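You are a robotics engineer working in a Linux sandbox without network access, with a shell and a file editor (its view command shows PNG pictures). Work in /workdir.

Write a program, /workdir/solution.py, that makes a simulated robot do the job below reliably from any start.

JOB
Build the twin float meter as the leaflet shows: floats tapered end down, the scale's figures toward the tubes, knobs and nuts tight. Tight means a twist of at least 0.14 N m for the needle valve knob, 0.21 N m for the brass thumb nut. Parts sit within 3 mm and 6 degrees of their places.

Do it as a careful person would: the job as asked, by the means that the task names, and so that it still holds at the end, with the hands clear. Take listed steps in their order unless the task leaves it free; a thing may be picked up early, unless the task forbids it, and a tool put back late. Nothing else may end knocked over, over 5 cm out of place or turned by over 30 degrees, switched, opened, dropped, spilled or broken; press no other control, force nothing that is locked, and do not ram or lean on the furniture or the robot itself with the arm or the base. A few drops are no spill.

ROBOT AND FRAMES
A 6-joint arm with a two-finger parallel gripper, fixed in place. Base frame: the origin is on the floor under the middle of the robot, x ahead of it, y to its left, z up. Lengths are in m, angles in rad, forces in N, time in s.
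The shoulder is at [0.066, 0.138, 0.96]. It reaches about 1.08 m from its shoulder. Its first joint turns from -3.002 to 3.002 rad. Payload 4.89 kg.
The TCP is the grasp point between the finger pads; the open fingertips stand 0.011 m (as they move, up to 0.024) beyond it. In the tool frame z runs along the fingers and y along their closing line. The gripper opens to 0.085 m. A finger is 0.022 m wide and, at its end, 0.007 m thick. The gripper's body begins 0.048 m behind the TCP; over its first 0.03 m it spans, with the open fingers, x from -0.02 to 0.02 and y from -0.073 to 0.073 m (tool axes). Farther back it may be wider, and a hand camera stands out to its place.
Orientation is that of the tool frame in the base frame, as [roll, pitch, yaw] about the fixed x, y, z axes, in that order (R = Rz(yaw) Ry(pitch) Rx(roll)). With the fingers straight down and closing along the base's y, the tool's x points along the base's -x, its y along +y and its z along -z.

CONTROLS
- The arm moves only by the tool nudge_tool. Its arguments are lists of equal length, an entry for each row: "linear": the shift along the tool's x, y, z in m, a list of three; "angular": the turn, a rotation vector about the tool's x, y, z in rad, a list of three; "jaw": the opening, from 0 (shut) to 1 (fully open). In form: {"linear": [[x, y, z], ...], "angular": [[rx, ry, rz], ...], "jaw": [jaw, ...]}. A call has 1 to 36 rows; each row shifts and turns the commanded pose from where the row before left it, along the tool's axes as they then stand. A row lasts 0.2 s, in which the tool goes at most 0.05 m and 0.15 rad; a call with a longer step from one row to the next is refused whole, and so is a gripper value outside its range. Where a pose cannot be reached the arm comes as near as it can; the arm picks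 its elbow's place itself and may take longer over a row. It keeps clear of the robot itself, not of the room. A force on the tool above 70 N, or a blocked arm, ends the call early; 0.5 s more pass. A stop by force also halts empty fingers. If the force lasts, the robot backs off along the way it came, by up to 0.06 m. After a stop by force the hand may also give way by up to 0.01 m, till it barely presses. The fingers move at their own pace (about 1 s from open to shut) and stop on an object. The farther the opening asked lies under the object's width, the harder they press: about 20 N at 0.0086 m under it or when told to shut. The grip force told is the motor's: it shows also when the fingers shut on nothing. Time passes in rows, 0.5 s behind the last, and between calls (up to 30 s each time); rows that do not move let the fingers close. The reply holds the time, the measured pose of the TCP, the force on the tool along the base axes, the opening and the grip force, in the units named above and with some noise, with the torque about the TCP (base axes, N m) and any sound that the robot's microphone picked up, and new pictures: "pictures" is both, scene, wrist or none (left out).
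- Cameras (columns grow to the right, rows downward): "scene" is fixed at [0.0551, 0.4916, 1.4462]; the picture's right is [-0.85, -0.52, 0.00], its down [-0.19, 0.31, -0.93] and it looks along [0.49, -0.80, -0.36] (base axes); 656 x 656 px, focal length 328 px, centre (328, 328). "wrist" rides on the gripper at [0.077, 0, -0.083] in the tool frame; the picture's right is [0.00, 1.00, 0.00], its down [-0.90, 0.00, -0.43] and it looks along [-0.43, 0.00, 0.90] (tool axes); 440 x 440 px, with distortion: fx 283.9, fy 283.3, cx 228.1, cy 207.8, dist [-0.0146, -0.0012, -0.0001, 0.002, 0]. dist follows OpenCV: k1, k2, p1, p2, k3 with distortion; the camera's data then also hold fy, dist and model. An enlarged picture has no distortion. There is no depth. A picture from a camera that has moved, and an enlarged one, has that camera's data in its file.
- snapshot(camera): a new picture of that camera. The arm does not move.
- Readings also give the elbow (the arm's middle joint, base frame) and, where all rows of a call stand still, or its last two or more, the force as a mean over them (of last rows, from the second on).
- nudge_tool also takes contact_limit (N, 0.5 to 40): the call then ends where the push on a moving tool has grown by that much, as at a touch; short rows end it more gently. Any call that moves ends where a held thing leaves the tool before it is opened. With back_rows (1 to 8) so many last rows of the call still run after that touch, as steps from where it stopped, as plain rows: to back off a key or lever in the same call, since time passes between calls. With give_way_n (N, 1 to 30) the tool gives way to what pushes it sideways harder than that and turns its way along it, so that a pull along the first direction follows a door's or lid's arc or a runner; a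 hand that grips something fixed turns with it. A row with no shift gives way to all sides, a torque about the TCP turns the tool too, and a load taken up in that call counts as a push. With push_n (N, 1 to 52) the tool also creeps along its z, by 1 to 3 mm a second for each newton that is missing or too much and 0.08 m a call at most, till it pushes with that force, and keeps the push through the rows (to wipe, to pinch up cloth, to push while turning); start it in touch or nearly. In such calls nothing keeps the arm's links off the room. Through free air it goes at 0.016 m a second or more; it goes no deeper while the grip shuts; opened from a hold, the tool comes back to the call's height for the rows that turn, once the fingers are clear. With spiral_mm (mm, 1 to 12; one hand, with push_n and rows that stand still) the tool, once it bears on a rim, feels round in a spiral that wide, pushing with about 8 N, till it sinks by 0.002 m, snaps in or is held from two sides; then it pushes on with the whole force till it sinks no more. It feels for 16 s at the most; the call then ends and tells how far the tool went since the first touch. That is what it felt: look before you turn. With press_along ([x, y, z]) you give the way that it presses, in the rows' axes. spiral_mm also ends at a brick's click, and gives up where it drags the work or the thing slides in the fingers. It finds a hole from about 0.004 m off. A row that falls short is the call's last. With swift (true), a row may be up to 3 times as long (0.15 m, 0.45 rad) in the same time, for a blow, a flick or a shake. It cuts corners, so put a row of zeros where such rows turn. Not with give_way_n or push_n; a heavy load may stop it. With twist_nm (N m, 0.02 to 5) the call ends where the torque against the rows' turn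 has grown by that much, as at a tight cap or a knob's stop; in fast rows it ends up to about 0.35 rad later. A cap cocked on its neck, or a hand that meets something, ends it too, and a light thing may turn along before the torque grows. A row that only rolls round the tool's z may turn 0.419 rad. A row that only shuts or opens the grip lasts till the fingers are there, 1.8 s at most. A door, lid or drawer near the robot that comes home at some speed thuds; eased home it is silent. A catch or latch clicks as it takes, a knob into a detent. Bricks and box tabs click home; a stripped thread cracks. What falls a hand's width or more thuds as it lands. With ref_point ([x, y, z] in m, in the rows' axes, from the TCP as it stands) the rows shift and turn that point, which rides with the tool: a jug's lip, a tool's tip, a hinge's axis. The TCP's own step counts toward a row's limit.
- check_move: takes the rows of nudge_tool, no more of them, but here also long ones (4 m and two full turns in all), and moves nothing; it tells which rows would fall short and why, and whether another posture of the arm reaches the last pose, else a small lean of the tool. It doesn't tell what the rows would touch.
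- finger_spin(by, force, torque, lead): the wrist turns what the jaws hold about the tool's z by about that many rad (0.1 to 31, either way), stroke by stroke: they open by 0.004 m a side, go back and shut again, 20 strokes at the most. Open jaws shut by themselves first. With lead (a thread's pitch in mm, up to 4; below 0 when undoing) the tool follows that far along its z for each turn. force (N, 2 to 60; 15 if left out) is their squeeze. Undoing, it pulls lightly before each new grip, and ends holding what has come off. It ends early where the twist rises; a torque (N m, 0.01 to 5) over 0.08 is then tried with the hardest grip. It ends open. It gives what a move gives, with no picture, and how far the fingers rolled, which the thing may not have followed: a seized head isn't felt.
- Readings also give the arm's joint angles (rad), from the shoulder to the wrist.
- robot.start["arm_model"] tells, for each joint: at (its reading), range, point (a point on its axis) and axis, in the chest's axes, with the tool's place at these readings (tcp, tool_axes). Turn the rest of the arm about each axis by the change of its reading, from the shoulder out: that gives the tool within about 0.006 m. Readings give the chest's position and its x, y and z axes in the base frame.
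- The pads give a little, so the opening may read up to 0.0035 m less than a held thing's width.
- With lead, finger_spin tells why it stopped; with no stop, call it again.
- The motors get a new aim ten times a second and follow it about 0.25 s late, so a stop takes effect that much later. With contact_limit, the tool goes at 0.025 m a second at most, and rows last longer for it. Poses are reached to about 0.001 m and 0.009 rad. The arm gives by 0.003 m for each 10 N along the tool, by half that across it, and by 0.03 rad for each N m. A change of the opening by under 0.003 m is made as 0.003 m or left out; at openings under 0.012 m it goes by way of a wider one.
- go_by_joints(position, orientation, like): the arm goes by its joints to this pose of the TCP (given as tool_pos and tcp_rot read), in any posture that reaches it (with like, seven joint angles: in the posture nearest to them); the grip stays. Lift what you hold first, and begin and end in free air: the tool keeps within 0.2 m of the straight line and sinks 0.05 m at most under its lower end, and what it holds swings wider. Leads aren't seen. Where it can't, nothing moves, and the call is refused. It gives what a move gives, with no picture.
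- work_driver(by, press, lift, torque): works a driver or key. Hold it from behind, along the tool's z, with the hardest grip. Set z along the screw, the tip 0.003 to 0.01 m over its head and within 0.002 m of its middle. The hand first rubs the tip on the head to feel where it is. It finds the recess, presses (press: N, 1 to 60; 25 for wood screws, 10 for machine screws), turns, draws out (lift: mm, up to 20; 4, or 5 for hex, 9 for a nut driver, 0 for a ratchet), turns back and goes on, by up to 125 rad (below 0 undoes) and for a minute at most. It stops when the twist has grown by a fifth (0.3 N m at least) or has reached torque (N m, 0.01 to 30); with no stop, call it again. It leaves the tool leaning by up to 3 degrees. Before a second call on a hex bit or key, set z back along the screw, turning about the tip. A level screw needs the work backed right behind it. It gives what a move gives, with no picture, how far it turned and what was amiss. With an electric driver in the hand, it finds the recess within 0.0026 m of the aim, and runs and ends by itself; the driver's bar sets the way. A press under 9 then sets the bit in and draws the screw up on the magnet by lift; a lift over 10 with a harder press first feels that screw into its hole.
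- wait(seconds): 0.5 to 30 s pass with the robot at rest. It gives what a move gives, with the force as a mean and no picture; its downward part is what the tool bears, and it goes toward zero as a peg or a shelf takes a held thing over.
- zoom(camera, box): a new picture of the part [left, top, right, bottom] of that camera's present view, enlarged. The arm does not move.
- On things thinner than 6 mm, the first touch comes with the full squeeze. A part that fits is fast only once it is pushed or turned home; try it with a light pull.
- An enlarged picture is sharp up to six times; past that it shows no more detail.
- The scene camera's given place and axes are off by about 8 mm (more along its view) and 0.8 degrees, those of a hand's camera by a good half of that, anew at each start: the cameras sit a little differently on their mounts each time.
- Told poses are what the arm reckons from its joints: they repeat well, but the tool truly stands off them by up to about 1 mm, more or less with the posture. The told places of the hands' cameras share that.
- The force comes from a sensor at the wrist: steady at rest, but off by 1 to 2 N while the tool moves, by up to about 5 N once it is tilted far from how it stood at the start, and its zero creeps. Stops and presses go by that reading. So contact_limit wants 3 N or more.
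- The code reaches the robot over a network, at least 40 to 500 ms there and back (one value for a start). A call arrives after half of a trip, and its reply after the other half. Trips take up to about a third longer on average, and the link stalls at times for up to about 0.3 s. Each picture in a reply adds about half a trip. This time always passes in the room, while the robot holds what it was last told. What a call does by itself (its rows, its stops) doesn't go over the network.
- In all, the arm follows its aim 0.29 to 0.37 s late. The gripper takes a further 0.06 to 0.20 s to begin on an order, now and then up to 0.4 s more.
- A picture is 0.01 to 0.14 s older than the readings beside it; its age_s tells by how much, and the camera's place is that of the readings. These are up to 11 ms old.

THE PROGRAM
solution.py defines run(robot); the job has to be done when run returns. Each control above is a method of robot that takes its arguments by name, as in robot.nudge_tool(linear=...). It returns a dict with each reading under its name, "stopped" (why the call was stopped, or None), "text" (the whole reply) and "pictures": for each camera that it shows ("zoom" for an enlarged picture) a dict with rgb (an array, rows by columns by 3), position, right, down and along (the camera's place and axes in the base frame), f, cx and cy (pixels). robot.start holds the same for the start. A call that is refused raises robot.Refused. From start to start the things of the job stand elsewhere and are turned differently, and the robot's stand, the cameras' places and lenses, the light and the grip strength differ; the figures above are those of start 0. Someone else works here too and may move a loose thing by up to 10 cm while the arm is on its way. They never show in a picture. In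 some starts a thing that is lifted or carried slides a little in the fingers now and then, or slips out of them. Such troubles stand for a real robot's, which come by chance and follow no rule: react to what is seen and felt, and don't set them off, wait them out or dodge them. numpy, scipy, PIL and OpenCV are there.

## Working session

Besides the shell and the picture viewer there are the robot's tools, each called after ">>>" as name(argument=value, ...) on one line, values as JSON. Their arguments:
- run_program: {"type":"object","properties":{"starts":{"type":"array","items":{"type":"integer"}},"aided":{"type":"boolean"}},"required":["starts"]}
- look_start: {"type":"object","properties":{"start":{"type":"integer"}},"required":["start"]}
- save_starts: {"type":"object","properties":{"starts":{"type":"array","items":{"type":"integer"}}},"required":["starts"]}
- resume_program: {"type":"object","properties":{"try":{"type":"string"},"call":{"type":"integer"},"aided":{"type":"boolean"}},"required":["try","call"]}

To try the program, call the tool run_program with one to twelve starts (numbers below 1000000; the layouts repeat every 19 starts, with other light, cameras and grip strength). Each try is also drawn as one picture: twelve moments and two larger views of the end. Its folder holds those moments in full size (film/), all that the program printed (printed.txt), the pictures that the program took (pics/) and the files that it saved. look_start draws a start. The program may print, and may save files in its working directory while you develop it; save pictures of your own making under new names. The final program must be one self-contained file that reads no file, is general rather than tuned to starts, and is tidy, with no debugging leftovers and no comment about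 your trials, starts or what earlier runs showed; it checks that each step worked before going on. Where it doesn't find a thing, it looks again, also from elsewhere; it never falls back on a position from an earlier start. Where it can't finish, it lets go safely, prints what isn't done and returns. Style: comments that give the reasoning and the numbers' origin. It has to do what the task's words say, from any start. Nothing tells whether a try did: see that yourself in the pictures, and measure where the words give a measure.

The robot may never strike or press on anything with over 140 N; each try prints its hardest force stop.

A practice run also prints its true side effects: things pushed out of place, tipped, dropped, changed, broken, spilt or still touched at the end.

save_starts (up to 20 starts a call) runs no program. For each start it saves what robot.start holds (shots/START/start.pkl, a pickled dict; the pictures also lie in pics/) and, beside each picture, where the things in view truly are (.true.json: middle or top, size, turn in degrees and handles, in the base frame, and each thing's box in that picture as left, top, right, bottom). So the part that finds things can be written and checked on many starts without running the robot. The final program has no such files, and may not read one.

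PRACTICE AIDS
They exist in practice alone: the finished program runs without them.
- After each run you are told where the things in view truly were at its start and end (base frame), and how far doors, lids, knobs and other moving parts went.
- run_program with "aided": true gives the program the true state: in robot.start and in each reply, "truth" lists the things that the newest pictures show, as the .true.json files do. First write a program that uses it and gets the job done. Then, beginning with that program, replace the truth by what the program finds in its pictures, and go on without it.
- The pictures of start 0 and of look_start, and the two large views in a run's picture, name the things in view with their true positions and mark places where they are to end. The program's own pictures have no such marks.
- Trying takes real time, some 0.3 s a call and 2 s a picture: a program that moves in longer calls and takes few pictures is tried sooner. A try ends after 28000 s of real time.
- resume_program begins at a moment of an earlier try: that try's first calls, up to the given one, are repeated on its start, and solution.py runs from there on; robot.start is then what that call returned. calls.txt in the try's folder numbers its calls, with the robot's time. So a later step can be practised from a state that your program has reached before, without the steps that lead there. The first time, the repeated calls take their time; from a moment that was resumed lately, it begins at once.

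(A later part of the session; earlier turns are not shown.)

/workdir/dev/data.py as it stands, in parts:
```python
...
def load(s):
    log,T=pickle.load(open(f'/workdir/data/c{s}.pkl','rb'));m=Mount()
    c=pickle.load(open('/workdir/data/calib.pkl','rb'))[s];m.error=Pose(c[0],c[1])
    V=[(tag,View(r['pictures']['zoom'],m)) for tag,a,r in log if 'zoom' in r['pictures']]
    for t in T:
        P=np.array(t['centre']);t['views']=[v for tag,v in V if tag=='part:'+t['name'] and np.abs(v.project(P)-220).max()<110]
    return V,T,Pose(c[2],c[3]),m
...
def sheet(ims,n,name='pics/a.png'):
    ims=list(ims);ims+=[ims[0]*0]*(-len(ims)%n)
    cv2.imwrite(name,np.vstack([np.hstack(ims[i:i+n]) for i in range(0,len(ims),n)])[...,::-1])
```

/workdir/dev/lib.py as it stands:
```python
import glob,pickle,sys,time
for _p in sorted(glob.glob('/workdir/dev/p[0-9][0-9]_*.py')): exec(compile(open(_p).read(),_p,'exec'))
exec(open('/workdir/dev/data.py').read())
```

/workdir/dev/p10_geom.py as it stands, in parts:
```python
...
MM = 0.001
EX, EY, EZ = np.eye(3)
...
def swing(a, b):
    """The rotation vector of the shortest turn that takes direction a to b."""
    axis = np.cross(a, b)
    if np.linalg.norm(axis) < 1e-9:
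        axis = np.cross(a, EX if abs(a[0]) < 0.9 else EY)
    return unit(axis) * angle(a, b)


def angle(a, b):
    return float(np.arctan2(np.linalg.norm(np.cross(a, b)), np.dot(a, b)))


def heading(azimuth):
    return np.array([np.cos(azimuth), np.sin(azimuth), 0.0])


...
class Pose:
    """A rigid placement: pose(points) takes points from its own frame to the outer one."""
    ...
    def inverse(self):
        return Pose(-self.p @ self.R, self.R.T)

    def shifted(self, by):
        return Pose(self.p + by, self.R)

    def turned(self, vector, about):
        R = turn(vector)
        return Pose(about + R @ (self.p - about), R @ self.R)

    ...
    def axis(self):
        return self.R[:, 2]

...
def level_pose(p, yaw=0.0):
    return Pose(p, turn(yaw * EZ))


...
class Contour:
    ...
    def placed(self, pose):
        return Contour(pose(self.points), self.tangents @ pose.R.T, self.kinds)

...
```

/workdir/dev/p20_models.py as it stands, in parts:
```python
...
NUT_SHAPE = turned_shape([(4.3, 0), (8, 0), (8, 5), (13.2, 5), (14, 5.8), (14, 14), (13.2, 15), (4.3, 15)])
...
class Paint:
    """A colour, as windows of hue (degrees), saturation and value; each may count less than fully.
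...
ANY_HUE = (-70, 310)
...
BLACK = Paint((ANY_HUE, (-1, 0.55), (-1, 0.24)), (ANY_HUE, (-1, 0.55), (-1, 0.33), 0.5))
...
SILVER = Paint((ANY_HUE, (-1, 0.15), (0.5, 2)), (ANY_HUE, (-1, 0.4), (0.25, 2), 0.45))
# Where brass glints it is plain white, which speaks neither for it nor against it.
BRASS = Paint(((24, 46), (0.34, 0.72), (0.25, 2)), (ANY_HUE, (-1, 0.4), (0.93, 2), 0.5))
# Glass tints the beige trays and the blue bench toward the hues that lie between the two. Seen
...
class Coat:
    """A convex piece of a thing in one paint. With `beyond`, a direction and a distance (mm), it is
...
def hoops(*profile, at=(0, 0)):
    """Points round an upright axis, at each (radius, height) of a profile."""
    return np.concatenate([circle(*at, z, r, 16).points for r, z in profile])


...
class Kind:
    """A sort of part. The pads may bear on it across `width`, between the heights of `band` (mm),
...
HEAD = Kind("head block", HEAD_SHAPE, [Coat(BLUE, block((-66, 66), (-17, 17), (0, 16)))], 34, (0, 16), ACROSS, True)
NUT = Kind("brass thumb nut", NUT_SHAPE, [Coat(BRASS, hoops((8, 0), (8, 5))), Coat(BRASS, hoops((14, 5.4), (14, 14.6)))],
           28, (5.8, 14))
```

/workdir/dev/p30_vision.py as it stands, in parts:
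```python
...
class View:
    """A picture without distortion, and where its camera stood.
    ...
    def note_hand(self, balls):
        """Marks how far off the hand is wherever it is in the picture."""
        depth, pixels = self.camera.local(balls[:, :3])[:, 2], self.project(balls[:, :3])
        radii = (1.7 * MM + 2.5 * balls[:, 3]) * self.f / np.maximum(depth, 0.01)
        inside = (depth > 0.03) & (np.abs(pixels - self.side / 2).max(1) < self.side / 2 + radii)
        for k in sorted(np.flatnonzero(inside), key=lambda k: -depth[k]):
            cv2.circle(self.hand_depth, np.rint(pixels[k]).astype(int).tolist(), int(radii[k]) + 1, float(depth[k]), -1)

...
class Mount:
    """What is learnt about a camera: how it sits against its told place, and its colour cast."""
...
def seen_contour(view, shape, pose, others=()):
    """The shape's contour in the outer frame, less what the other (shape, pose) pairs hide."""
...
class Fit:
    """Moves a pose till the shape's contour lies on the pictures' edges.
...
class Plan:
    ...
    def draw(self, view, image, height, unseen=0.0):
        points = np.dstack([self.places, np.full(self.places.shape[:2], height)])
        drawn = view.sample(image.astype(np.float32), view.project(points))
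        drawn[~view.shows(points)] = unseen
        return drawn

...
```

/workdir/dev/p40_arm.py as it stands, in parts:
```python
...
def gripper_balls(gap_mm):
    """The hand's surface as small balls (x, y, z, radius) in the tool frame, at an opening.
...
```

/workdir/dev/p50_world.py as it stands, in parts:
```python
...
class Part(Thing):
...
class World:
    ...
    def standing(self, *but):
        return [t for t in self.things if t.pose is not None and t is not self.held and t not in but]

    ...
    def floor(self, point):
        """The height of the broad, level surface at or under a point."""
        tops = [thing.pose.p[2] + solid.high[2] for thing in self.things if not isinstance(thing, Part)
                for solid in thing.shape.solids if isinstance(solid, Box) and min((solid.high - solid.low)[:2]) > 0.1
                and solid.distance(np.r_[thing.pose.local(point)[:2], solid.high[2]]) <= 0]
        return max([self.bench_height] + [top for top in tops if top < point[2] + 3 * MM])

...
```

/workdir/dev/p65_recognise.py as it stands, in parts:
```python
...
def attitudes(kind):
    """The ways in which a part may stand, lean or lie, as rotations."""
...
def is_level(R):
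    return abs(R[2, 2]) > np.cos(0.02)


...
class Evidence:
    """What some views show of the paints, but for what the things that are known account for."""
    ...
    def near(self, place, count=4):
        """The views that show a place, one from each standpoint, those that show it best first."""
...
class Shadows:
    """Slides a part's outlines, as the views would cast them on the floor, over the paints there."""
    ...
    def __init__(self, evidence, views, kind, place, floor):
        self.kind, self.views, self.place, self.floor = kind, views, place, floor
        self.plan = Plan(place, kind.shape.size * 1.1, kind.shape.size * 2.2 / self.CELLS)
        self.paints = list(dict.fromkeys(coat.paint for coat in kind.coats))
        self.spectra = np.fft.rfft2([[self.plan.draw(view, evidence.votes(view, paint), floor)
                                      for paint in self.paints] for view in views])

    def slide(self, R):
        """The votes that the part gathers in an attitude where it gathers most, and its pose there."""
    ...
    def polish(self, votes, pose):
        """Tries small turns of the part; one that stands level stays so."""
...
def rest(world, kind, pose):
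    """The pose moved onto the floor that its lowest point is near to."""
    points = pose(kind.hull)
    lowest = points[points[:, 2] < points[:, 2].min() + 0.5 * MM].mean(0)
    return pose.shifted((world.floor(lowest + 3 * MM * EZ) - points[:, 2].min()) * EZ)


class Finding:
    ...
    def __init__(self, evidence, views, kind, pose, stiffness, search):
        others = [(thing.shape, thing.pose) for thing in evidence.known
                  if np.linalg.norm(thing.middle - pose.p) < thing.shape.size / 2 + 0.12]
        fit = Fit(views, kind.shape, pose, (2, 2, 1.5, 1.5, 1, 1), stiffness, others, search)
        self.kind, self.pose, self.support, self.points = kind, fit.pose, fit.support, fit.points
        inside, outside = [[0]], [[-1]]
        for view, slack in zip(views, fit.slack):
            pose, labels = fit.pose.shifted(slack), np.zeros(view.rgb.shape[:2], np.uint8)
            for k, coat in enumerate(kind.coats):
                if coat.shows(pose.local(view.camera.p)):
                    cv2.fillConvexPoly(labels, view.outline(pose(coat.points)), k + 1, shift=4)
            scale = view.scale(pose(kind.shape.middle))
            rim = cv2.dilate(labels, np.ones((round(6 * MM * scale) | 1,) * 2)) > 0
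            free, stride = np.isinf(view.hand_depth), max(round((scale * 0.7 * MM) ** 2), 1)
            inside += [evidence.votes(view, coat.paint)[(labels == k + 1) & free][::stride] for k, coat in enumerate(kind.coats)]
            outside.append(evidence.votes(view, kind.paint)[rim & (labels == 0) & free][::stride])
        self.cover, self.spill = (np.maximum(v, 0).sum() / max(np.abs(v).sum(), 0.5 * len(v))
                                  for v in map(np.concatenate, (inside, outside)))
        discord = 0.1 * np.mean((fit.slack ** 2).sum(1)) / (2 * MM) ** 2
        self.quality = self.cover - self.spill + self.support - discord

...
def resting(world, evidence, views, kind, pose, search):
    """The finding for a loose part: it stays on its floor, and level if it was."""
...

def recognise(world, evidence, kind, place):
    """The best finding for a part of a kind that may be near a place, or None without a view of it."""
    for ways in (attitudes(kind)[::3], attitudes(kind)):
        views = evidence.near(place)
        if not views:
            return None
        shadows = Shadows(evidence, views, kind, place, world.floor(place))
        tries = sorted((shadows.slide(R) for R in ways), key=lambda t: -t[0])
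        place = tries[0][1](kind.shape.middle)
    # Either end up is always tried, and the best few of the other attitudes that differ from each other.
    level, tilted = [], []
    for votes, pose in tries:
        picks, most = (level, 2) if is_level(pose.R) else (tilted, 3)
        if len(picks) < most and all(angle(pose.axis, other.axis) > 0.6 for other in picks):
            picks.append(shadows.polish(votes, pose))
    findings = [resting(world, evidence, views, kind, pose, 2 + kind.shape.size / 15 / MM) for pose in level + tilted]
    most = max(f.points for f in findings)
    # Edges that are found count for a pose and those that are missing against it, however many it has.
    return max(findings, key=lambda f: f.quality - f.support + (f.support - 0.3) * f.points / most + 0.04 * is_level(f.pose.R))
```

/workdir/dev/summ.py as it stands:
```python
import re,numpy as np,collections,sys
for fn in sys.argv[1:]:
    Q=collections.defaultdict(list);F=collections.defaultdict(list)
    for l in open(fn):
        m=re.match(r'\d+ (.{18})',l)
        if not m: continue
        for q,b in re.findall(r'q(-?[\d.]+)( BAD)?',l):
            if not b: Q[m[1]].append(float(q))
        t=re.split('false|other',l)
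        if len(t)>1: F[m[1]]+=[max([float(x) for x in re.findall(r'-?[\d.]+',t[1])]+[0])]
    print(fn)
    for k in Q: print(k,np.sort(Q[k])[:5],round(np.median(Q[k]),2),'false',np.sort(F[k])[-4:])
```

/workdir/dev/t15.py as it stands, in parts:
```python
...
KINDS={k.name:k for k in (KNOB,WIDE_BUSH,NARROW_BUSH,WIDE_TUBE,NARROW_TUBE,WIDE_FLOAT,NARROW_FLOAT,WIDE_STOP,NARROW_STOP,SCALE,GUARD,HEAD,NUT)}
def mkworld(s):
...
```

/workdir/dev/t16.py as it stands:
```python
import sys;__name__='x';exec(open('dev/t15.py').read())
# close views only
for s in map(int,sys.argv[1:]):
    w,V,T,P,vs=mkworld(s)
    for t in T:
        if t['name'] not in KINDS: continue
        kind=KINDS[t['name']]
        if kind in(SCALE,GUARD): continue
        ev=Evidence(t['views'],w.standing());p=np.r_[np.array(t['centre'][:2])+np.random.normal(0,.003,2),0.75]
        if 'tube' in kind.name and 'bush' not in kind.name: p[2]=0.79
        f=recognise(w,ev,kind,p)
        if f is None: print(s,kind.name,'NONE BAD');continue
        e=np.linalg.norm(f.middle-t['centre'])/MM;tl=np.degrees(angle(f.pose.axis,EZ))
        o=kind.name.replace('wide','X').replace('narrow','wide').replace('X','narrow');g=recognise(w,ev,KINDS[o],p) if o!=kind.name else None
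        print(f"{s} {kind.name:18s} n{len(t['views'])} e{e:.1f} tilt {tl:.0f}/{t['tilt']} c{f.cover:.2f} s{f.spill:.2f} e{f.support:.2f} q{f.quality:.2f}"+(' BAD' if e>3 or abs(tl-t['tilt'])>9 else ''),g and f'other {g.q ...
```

View /workdir/pics/a.png

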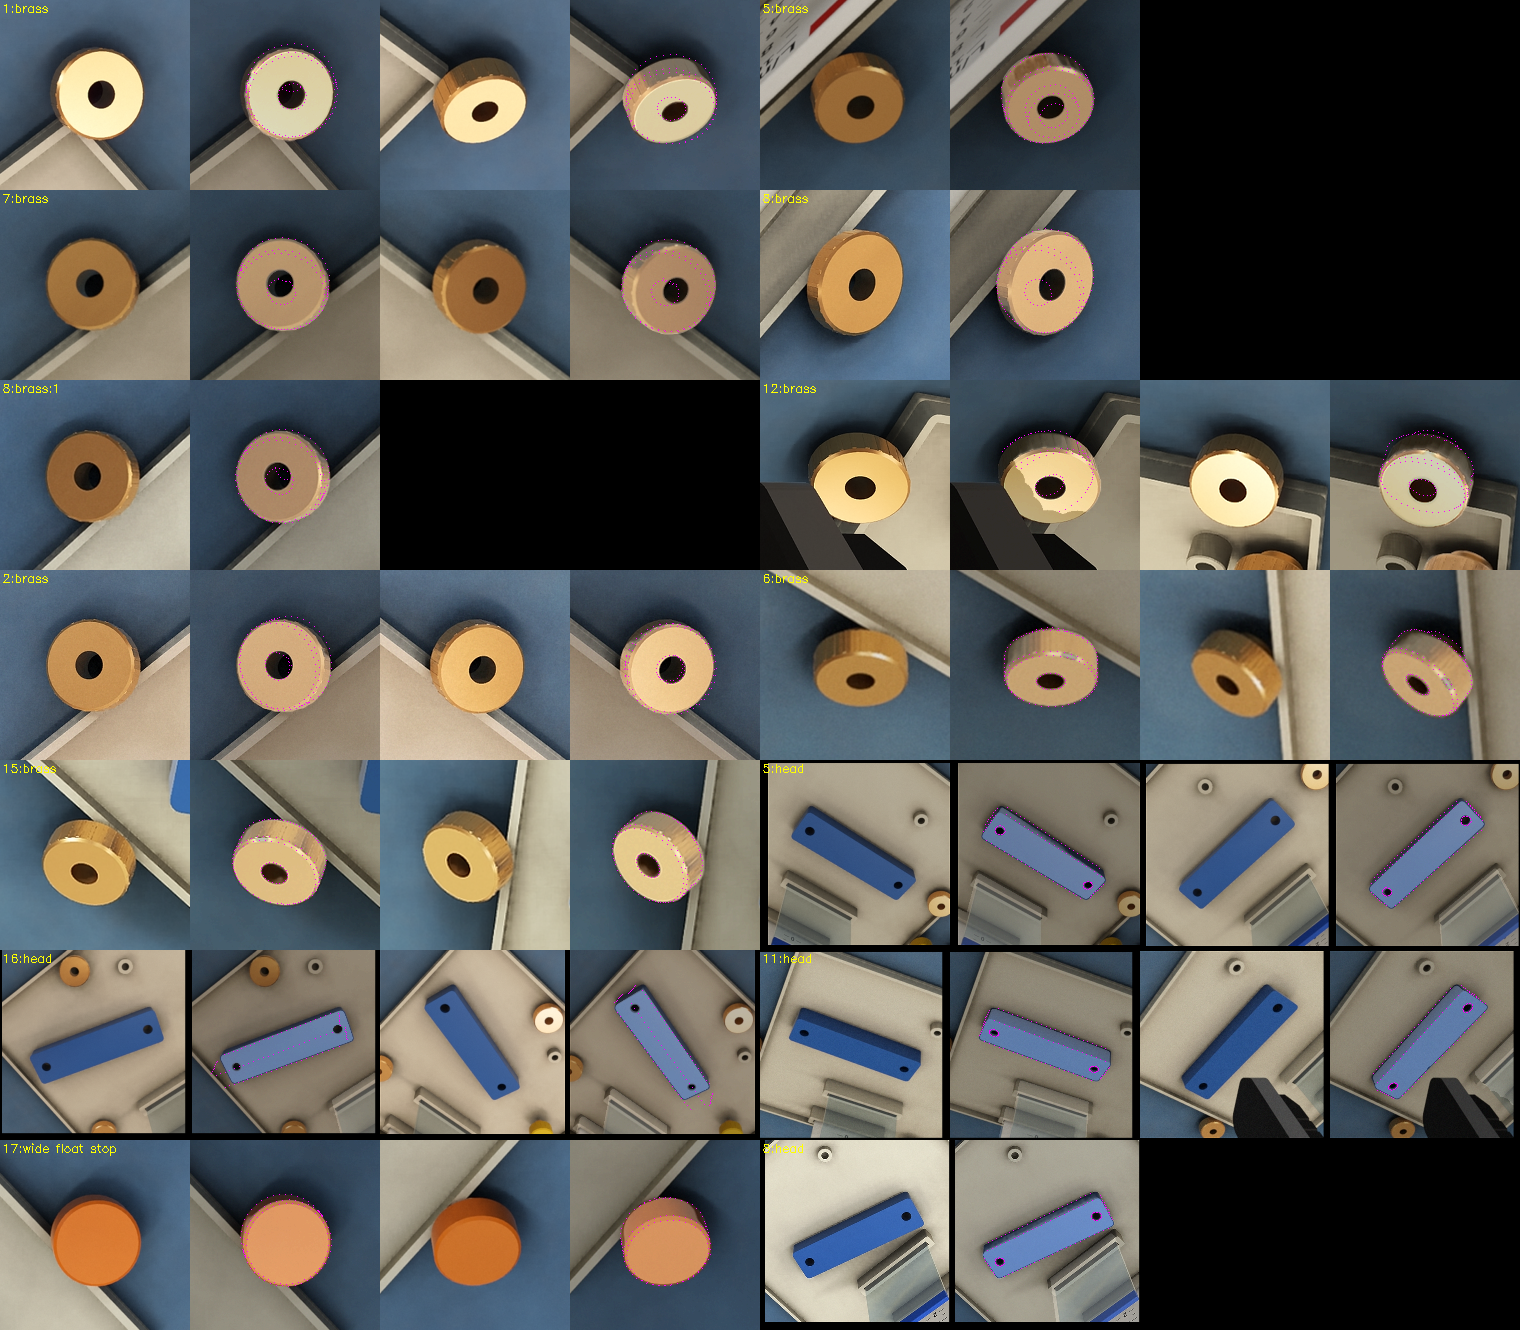

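```bash
cd /workdir; python3 - <<'E'
p='/workdir/dev/p20_models.py';s=open(p).read()
s=s.replace('''NUT = Kind("brass thumb nut", NUT_SHAPE, [Coat(BRASS, hoops((8, 0), (8, 5))), Coat(BRASS, hoops((14, 5.4), (14, 14.6)))],
           28, (5.8, 14))''','''NUT = Kind("brass thumb nut", NUT_SHAPE,
           [Coat(BRASS, hoops((8, 0), (8, 5))), Coat(BRASS, hoops((14, 5.4), (14, 14.6))),
            Coat(BLACK, hoops((4.3, 15)), (EZ, 15)), Coat(BLACK, hoops((4.3, 0)), (-EZ, 0))], 28, (5.8, 14))''')
s=s.replace("BRASS = Paint(((24, 46), (0.34, 0.72), (0.25, 2)), (ANY_HUE, (-1, 0.4), (0.93, 2), 0.5))","BRASS = Paint(((24, 47), (0.34, 0.72), (0.2, 2)), (ANY_HUE, (-1, 0.5), (0.92, 2), 0.6))")
s=s.replace("# Where brass glints it is plain white, which speaks neither for it nor against it.","# Where brass glints it is nearly white, which speaks for it only a little.")
open(p,'w').write(s)
p='/workdir/dev/p65_recognise.py';s=open(p).read()
s=s.replace('''        fit = Fit(views, kind.shape, pose, (2, 2, 1.5, 1.5, 1, 1), stiffness, others, search)''','''        wide = max(kind.shape.size / 30 / MM, 2.5)
        fit = Fit(views, kind.shape, pose, (wide, 0.8 * wide, 0.6 * wide, 1.5, 1.5, 1, 1), stiffness, others, search)''')
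a=s.index('def recognise(')
s=s[:a]+'''def likeliest(findings):
    """Edges that are found count for a pose and those that are missing against it, however many it has."""
    most = max(f.points for f in findings)
    return max(findings, key=lambda f: f.quality - f.support + (f.support - 0.3) * f.points / most + 0.04 * is_level(f.pose.R))


def shaken(world, evidence, views, finding):
    """Fits again from attitudes close by while many edges are missing: the fit may have caught on wrong ones."""
    kind = finding.kind
    for step in np.array([9, 14]) * MM / kind.shape.size:
        if finding.support > 0.65:
            break
        axes = [heading(k * np.pi / 3) for k in range(6)] + [EZ / 2, -EZ / 2] * (not kind.turned)
        poses = [rest(world, kind, finding.pose.turned(step * axis, finding.middle)) for axis in axes]
        finding = likeliest([finding] + [resting(world, evidence, views, kind, pose, 4) for pose in poses])
    upright = EZ * np.sign(finding.pose.axis[2])
    if not is_level(finding.pose.R) and angle(finding.pose.axis, upright) < 0.2:
        pose = rest(world, kind, finding.pose.turned(swing(finding.pose.axis, upright), finding.middle))
        finding = likeliest([finding, resting(world, evidence, views, kind, pose, 4)])
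    return finding


def recognise(world, evidence, kind, place, thorough=True):
    """The best finding for a part of a kind that may be near a place, or None without a view of it."""
    for ways in (attitudes(kind)[::3], attitudes(kind))[:1 + thorough]:
        views = evidence.near(place)
        if not views:
            return None
        shadows = Shadows(evidence, views, kind, place, world.floor(place))
        tries = sorted((shadows.slide(R) for R in ways), key=lambda t: -t[0])
        place = tries[0][1](kind.shape.middle)
    # Either end up is always tried, and the best few of the other attitudes that differ from each other.
    level, tilted = [], []
    for votes, pose in tries:
        picks, most = (level, 1 + thorough) if is_level(pose.R) else (tilted, 1 + 2 * thorough)
        if len(picks) < most and all(angle(pose.axis, other.axis) > 0.6 for other in picks):
            picks.append(shadows.polish(votes, pose))
    best = likeliest([resting(world, evidence, views, kind, pose, 2 + kind.shape.size / 15 / MM) for pose in level + tilted])
    return shaken(world, evidence, views, best) if thorough else best
'''
s=s.replace("self.kind, self.views, self.place, self.floor = kind, views, place, floor","self.kind, self.views, self.place, self.floor = kind, views, place, floor")
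open(p,'w').write(s)
p='/workdir/dev/t16.py';s=open(p).read()
s=s.replace("ev=Evidence(t['views'],w.standing());","oth=[Part(KINDS[u['name']],level_pose([*u['centre'][:2],u['foot_top_z'][0]])) for u in T if u is not t and 'sight' in u['name'] and 'sight' in t['name']];ev=Evidence(t['views'],w.standing()+oth);")
s=s.replace("        f=recognise(w,ev,kind,p)","        t0=time.time();f=recognise(w,ev,kind,p);t0=time.time()-t0").replace("n{len(t['views'])}","n{len(t['views'])} t{t0:.1f}")
open(p,'w').write(s)
E
export OMP_NUM_THREADS=1 OPENBLAS_NUM_THREADS=1
(timeout 550 python3 dev/t16.py $(seq 0 2 18) > /tmp/s.txt) & timeout 550 python3 dev/t16.py $(seq 1 2 18) > /tmp/c.txt; wait; cat /tmp/s.txt >> /tmp/c.txt; grep BAD /tmp/c.txt | grep -v NONE; python3 dev/summ.py /tmp/c.txt; grep ^3 /tmp/c.txt
```

```text
5 head block         n2 t1.5 e13.4 tilt 131/0 c0.78 s0.00 e0.47 q1.22 BAD None
8 head block         n1 t1.0 e11.9 tilt 89/0 c0.92 s0.19 e0.61 q1.34 BAD None
12 needle valve knob  n1 t0.7 e5.1 tilt 90/90 c0.88 s0.00 e0.55 q1.43 BAD None
16 head block         n2 t1.4 e12.9 tilt 103/0 c0.89 s0.02 e0.43 q1.29 BAD None
/tmp/c.txt
wide tube bush     [1.79 1.81 1.83 1.83 1.83] 1.87 false [0.92 0.93 0.93 0.94]
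wide sight tube    [1.01 1.05 1.07 1.07 1.1 ] 1.23 false [0.72 0.73 0.81 0.82]
wide float         [1.33 1.36 1.37 1.38 1.38] 1.42 false [0.98 0.98 1.01 1.15]
wide float stop    [1.66 1.68 1.69 1.69 1.72] 1.76 false [0.76 0.76 0.77 0.78]
narrow tube bush   [1.79 1.79 1.79 1.8  1.8 ] 1.83 false [0.98 0.99 1.02 1.02]
narrow sight tube  [0.94 1.   1.02 1.04 1.06] 1.14 false [0.77 0.78 0.78 0.81]
narrow float       [0.94 1.06 1.11 1.28 1.29] 1.37 false [0.76 0.8  0.83 1.38]
narrow float stop  [1.17 1.64 1.64 1.66 1.67] 1.7 false [0.92 0.92 0.92 1.08]
head block         [1.48 1.49 1.5  1.53 1.54] 1.63 false []
needle valve knob  [1.42 1.55 1.57 1.57 1.58] 1.67 false []
brass thumb nut    [1.14 1.52 1.54 1.58 1.59] 1.67 false []
3 wide tube bush     n2 t0.5 e0.6 tilt 0/0 c0.96 s0.00 e0.91 q1.87 other 0.90
3 wide sight tube    n2 t1.1 e0.5 tilt 0/0 c0.85 s0.01 e0.36 q1.20 other 0.68
3 wide float         n2 t1.0 e0.6 tilt 0/0 c0.90 s0.01 e0.47 q1.36 other 0.93
3 wide float stop    n2 t0.5 e0.6 tilt 0/0 c0.94 s0.00 e0.82 q1.76 other 0.70
3 narrow tube bush   n2 t0.5 e0.0 tilt 0/0 c0.97 s0.00 e0.91 q1.88 other 0.97
3 narrow sight tube  n2 t1.3 e0.2 tilt 0/0 c0.61 s0.00 e0.46 q1.06 other 0.58
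3 narrow float       n2 t1.0 e0.7 tilt 0/0 c0.95 s0.09 e0.54 q1.39 other 0.71
3 narrow float stop  n2 t0.4 e0.8 tilt 57/57 c0.93 s0.00 e0.74 q1.67 other 0.90
3 head block         n2 t0.5 e0.5 tilt 0/0 c0.85 s0.00 e0.87 q1.72 None
3 needle valve knob  n2 t1.9 e1.9 tilt 56/56 c0.91 s0.00 e0.65 q1.55 None
3 brass thumb nut    n2 t0.6 e0.8 tilt 0/0 c0.86 s0.01 e0.80 q1.65 None
3 needle valve knob  n2 t0.7 e0.5 tilt 0/0 c0.94 s0.00 e0.73 q1.67 None
3 brass thumb nut    n2 t0.7 e1.4 tilt 1/0 c0.93 s0.07 e0.87 q1.73 None
```

```bash
cd /workdir; cat > dev/t18.py <<'E'
import sys;__name__='x';exec(open('dev/t15.py').read())
for s in (5,8,16,0,12):
    w,V,T,P,vs=mkworld(s);t=[t for t in T if 'head' in t['name']][0];ev=Evidence(t['views'],w.standing());c=np.array(t['centre'])
    sh=Shadows(ev,ev.near(c),HEAD,c+[0.004,0.003,0],w.floor(c))
    tries=sorted((sh.slide(R) for R in attitudes(HEAD) if is_level(R)),key=lambda t:-t[0])
    p=sh.polish(*tries[0]);d=lambda p:((p(HEAD.shape.middle)-c).round(4),round((np.degrees(p.yaw)-t['yaw']+90)%180-90,1))
    f=resting(w,ev,ev.near(c),HEAD,p,11)
    print(s,d(tries[0][1]),d(p),d(f.pose),f.support,w.floor(c))
E
python3 dev/t18.py
```

```text
5 (array([-0.0007, -0.0017,  0.    ]), np.float64(-4.0)) (array([-0.0007, -0.0017,  0.    ]), np.float64(-4.0)) (array([-0.0036,  0.0032,  0.    ]), np.float64(-4.5)) 0.21586379571394623 0.744
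8 (array([-0.0007, -0.0064,  0.    ]), np.float64(-2.0)) (array([-0.0007, -0.0017,  0.    ]), np.float64(3.7)) (array([ 0.0008, -0.0007, -0.    ]), np.float64(0.6)) 0.9196992432429628 0.744
16 (array([ 0.004 , -0.0017,  0.    ]), np.float64(4.0)) (array([ 0.004 , -0.0017,  0.    ]), np.float64(4.0)) (array([-0.0006,  0.0019, -0.    ]), np.float64(3.3)) 0.2167206371862017 0.744
0 (array([-0.0007, -0.0017,  0.    ]), np.float64(6.0)) (array([ 0.004 , -0.0017,  0.    ]), np.float64(-2.0)) (array([ 0.0004, -0.0009, -0.    ]), np.float64(-0.2)) 0.8782461914025788 0.744
12 (array([ 0.004 , -0.0017,  0.    ]), np.float64(7.0)) (array([ 0.004 , -0.0017,  0.    ]), np.float64(-1.0)) (array([ 0.0007,  0.0019, -0.    ]), np.float64(0.9)) 0.8096640166911621 0.744
```

```bash
cd /workdir; python3 - <<'E'
p='/workdir/dev/p65_recognise.py';s=open(p).read()
s=s.replace("[EZ / 2, -EZ / 2] * (not kind.turned)","[s * EZ for s in (-1, -0.5, 0.5, 1) if not kind.turned]")
s=s.replace('''    best = likeliest([resting(world, evidence, views, kind, pose, 2 + kind.shape.size / 15 / MM) for pose in level + tilted])
    return shaken(world, evidence, views, best) if thorough else best
''','''    search = 2 + kind.shape.size / 15 / MM
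    findings = [likeliest([resting(world, evidence, views, kind, pose, search) for pose in poses])
                for poses in (level, tilted) if poses]
    if thorough and likeliest(findings).support < WELL_SEEN:
        findings = [shaken(world, evidence, views, finding) for finding in findings]
    return likeliest(findings)
''').replace("finding.support > 0.65","finding.support > WELL_SEEN").replace('''def likeliest(findings):''','''WELL_SEEN = 0.65  # a right pose shows 0.7 to 0.9 of an opaque part's edges, a wrong one about 0.3


def likeliest(findings):''')
open(p,'w').write(s)
E
ls runs/011_start13/*.pkl | tr '\n' ' '; cat > dev/t19.py <<'E'
import sys;__name__='x';exec(open('dev/t15.py').read())
def loadhand(fn):
    rgb,f,c,cp,cR,tp,tR,gap,pp,pR,name=pickle.load(open(fn,'rb'))
    v=View(dict(rgb=rgb,f=f,cx=c[0]+.5,cy=c[1]+.5,position=cp,right=cR[:,0],down=cR[:,1],along=cR[:,2]),Mount());tool=Pose(tp,tR)
    v.note_hand(placed(gripper_balls(round(gap/MM)),tool));return v,tool,gap,Pose(pp,pR),KINDS[name]
if len(sys.argv)>1:
  ims=[]
  for n in sys.argv[1:]:
    v,tool,gap,pose,kind=loadhand(f'runs/011_start13/{n}.pkl')
    f=Fit([v],kind.shape,pose,(2,1.5,1,1,.8,.6),(.2,)*6,search=3);f.pose=f.pose.shifted(f.slack[0])
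    ih=tool.inverse()@f.pose;print(n,kind.name,round(f.support,2),(ih.p*1000).round(2),np.degrees(ih.axis[:2]).round(2),gap)
    ims.append(draw(v,[seen_contour(v,kind.shape,f.pose).points]))
  sheet(ims,4)
E
python3 dev/t19.py 04_lift 04_hover 06_lift 06_hover 07_lift 07_hover 10_lift 10_hover 11_lift 11_hover 12_lift 12_hover
```

```text
runs/011_start13/01_hover.pkl runs/011_start13/01_lift.pkl runs/011_start13/02_hover.pkl runs/011_start13/02_lift.pkl runs/011_start13/03_hover.pkl runs/011_start13/03_lift.pkl runs/011_start13/04_hover.pkl runs/011_start13/04_lift.pkl runs/011_start13/05_hover.pkl runs/011_start13/05_lift.pkl runs/011_start13/06_hover.pkl runs/011_start13/06_lift.pkl runs/011_start13/07_hover.pkl runs/011_start13/07_lift.pkl runs/011_start13/08_hover.pkl runs/011_start13/08_lift.pkl runs/011_start13/09_hover.pkl runs/011_start13/09_lift.pkl runs/011_start13/10_hover.pkl runs/011_start13/10_lift.pkl runs/011_start13/11_hover.pkl runs/011_start13/11_lift.pkl runs/011_start13/12_hover.pkl runs/011_start13/12_lift.pkl runs/011_start13/14_hover.pkl runs/011_start13/14_lift.pkl 04_lift wide sight tube 0.69 [  0.69   0.45 102.31] [-0.28 -0.8 ] 0.0257
04_hover wide sight tube 0.35 [ 1.7000e-01 -1.0000e-02  1.0195e+02] [ 0.17 -0.75] 0.0257
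06_lift wide float 0.66 [ 1.37 -0.88 38.63] [-2.59 -0.67] 0.0182
06_hover wide float 0.64 [ 1.43 -0.91 38.65] [-3.34 -0.05] 0.0182
07_lift narrow float 0.76 [ 0.48 -0.7  39.94] [-0.87 -0.31] 0.0125
07_hover narrow float 0.72 [ 0.16 -0.65 39.55] [-1.06 -0.33] 0.0125
10_lift scale plate 0.7 [-14.06  -1.35  93.87] [9.81 0.14] 0.0799
10_hover scale plate 0.41 [-14.92  -0.97  93.51] [10.48  0.07] 0.0799
11_lift splash guard 0.55 [12.64 -0.5  93.36] [-10.24   0.25] 0.0799
11_hover splash guard 0.65 [13.13 -1.32 92.6 ] [-10.14   0.45] 0.0799
12_lift head block 0.91 [-1.54 -0.62 31.18] [0.34 0.25] 0.034
12_hover head block 0.9 [-1.16 -0.44 30.58] [ 0.64 -1.62] 0.034
```

View /workdir/pics/a.png

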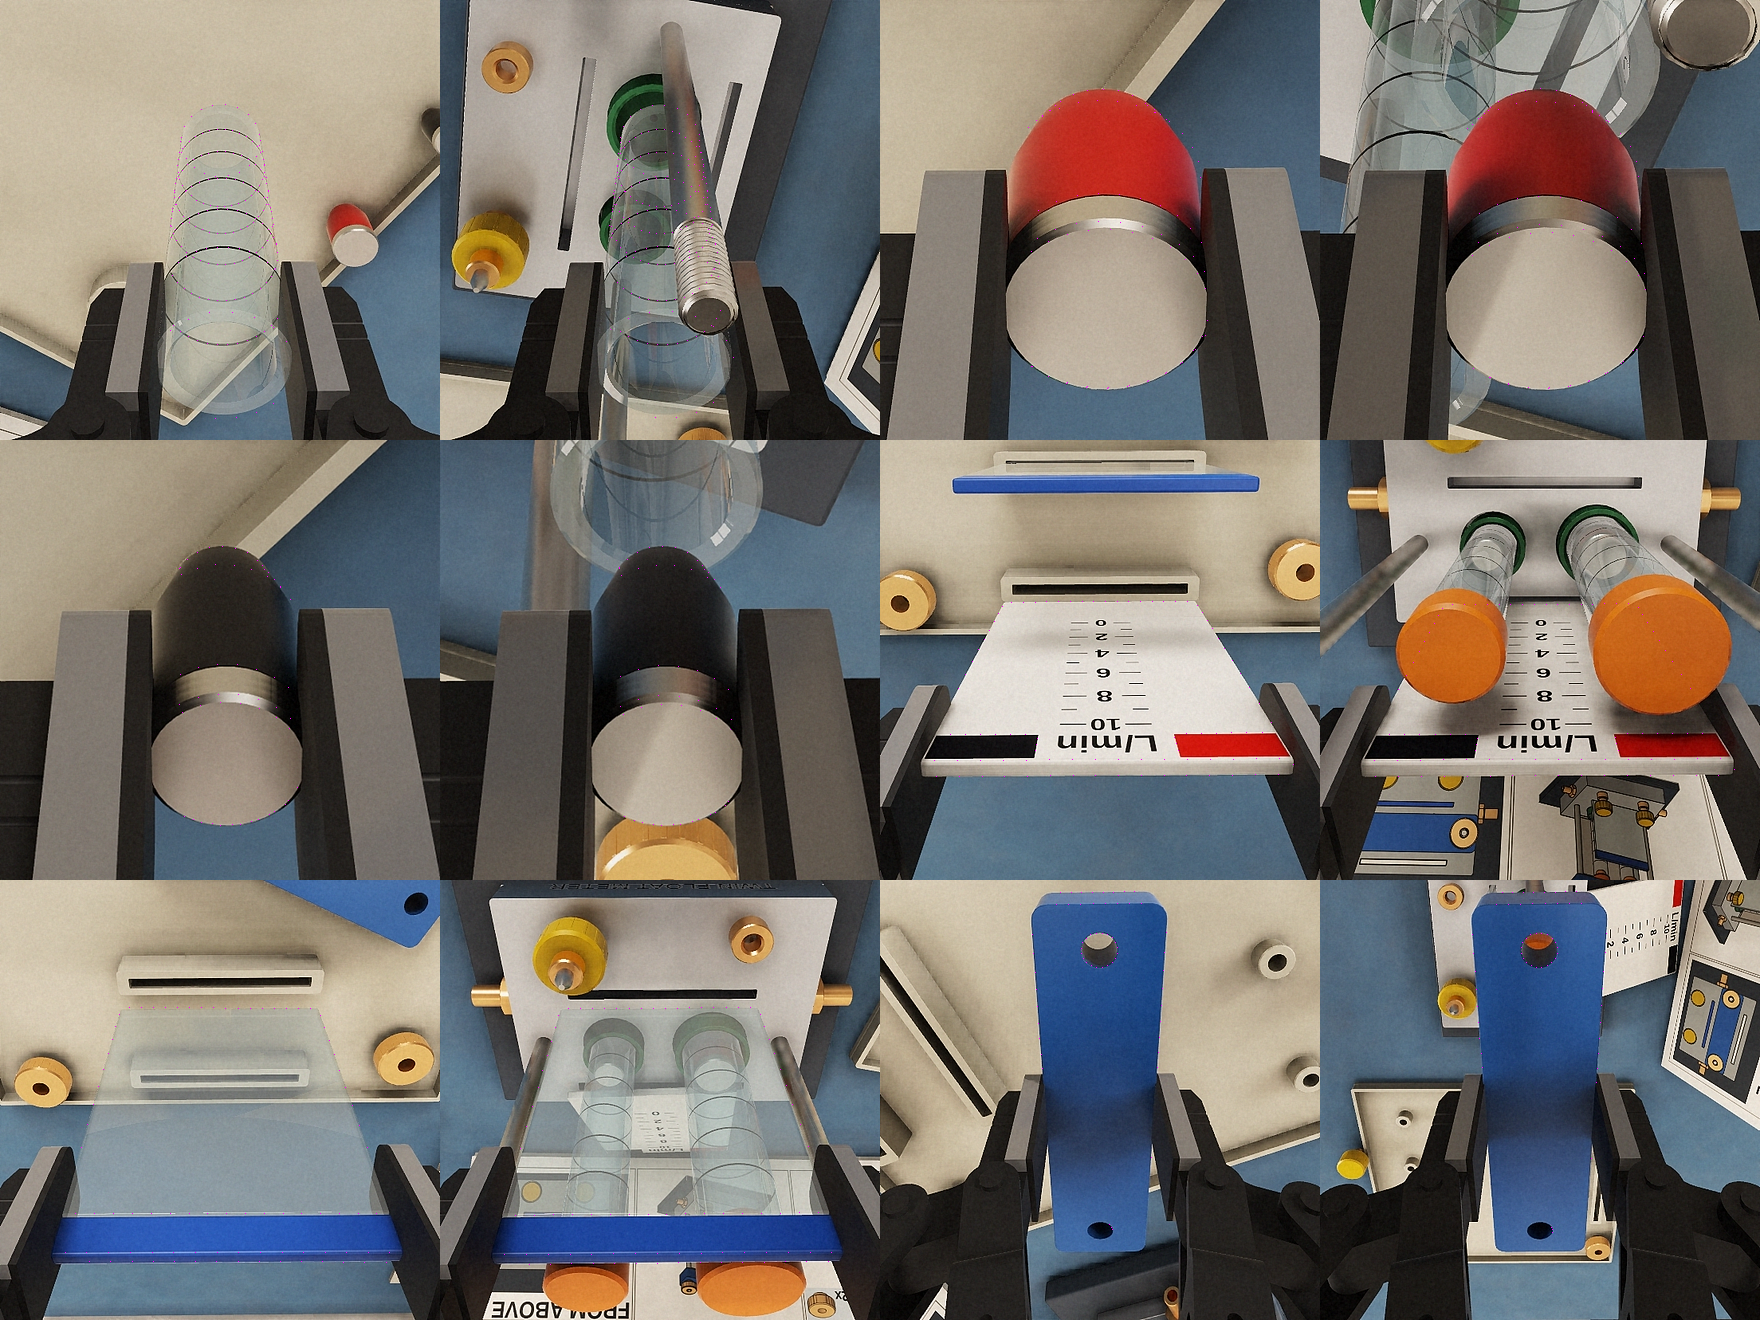

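```bash
cd /workdir; grep -c stroke runs/011_start16/log.txt; tail -n 22 runs/011_start16/log.txt | cut -c1-220 | head -12; grep -A12 "brass thumb nut$" runs/011_start13/log.txt | cut -c1-200 | head -14; grep -E "^stroke" runs/011_start13/log.txt | tail -n 4 | cut -c1-200; grep -E "base \[" runs/011_start13/log.txt | tr '\n' ';'; ls runs/011_start13 | grep -v -E "pkl|jpg"; tail -n 30 runs/011_start13/printed.txt | cut -c1-300
```

```text
21
   ([-33.82, -46.19, 56.0], 'foot', [41.0, 71.0], 'yaw', 11.0, 'tilt', 0, {})
stroke  [-0.24, 0.01, -8.97] F [ 0.5 -0.3  0.1] T [-0.02  0.07  0.38] roll 0.622 gap 25.7 32.1 t 284.5 []
   ([-33.82, -46.19, 56.0], 'foot', [41.0, 71.0], 'yaw', -65.0, 'tilt', 0, {})
open  [-0.24, 0.01, -8.97] F [-0.2 -0.2 -0.1] T [ 0.01 -0.03  0.02] roll 0.631 gap 37.6 0.1 t 286.0 []
away  [-0.24, 0.21, 30.43] F [-0.2 -0.2 -0.2] T [ 0.01 -0.03 -0.01] roll 0.631 gap 37.6 0.0 t 287.7 []
  END ([-33.82, -46.19, 56.0], 'foot', [41.0, 71.0], 'yaw', -65.0, 'tilt', 0, {})
wide tube bush [-243.01, -136.95, 13.0] [0.744, 0.762] 0
wide sight tube [-165.91, -154.54, 54.0] [0.744, 0.844] 0
wide float [-397.15, -145.62, 11.0] [0.74, 0.763] 0
wide float stop [-171.04, -9.59, 14.0] [0.744, 0.764] 0
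narrow tube bush [-222.59, -68.34, 13.0] [0.744, 0.762] 0
narrow sight tube [-207.87, 42.7, 54.0] [0.744, 0.844] 0
===== brass thumb nut
14 pre [-0.49, -0.97, -0.0] 0.87 lean 0 h 8.8 dx -4.0
down None [0.72, -0.16, 0.03] [0.1 0.1 0.4]
shut 27.7 31.4 [ 0.3 -0.1  0.3] 0
lift None 27.7 [ 0.5 -0.1 -0.8]
14_lift inhand [0.41, -0.29, 0.37] [ 0.12  0.13 -0.  ] 0.93 y -0.67 gap 27.7
14_hover inhand [0.29, -0.3, -0.32] [ 0.01 -0.17  0.  ] 0.88 y -0.68 gap 27.7
   base [-0.27, -0.23, -0.0] 0.02 0.71
above  [0.09, -0.73, 19.8] F [ 0.5  0.4 -0.5] T [-0.04  0.06 -0.03] roll 0.033 gap 27.7 31.0 t 1065.4 []
touch stopped in row 6: the force on the tool changed by as much a [0.19, 0.37, 7.9] F [ 0.7 -0.4  1.1] T [ 0.02  0.04 -0.04] roll 0.036 gap 27.1 31.1 t 1067.3 []
   ([53.63, 7.55, 183.0], 'foot', [175.0, 190.0], 'yaw', 17.0, 'tilt', 0, {})
first  [4.09, 0.87, 7.8] F [12.1 -0.7 -1.1] T [ 0.02 -0.14  0.05] roll 1.242 gap 27.1 30.4 t 1071.3 []
stroke  [2.89, -0.73, 8.0] F [ 9.3 -3.  -0.7] T [ 0.   -0.18  0.01] roll 1.237 gap 28.1 30.9 t 1077.6 []
stroke  [2.19, -0.63, 1.2] F [ 7.6 -4.8 -0.2] T [-0.07 -0.01  0.03] roll 1.236 gap 28.1 30.5 t 1189.3 []
stroke  [2.69, -0.13, 0.9] F [ 9.2 -2.5 -0.3] T [-0.08 -0.08  0.03] roll 1.237 gap 27.1 31.1 t 1195.9 []
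stroke  [2.19, -1.23, 0.0] F [ 8.2 -3.6  0.2] T [-0.07 -0.06  0.03] roll 1.237 gap 28.1 30.5 t 1205.1 []
stroke  [2.59, -0.73, 0.4] F [ 9.1 -2.5  0. ] T [-0.11 -0.24  0.12] roll 1.233 gap 27.1 30.9 t 1212.1 []
   base [-0.11, 0.06, -0.0] 0.09 0.6;   base [0.31, -0.34, -0.0] 0.02 0.8;   base [0.52, 1.31, -0.0] -0.13 0.71;   base [-0.36, 0.54, -0.0] -0.02 0.7;   base [-0.23, 0.81, 0.0] -0.02 0.76;   base [-0.39, 0.41, 0.0] -0.03 0.7;   base [-0.4, 0.6, 0.0] -0.01 0.72;   base [-0.37, 0.67, 0.0] -0.02 0.79;   base [-0.37, 0.62, 0.0] -0.01 0.74;   base [-0.3, -0.18, -0.0] -0.03 0.74;   base [-0.34, 0.16, -0.0] 0.03 0.8;   base [-0.21, 0.55, -0.0] 0.05 0.77;   base [-0.27, -0.23, -0.0] 0.02 0.71;calls.txt
film
film.png
log.txt
pics
printed.txt
solution.py
```

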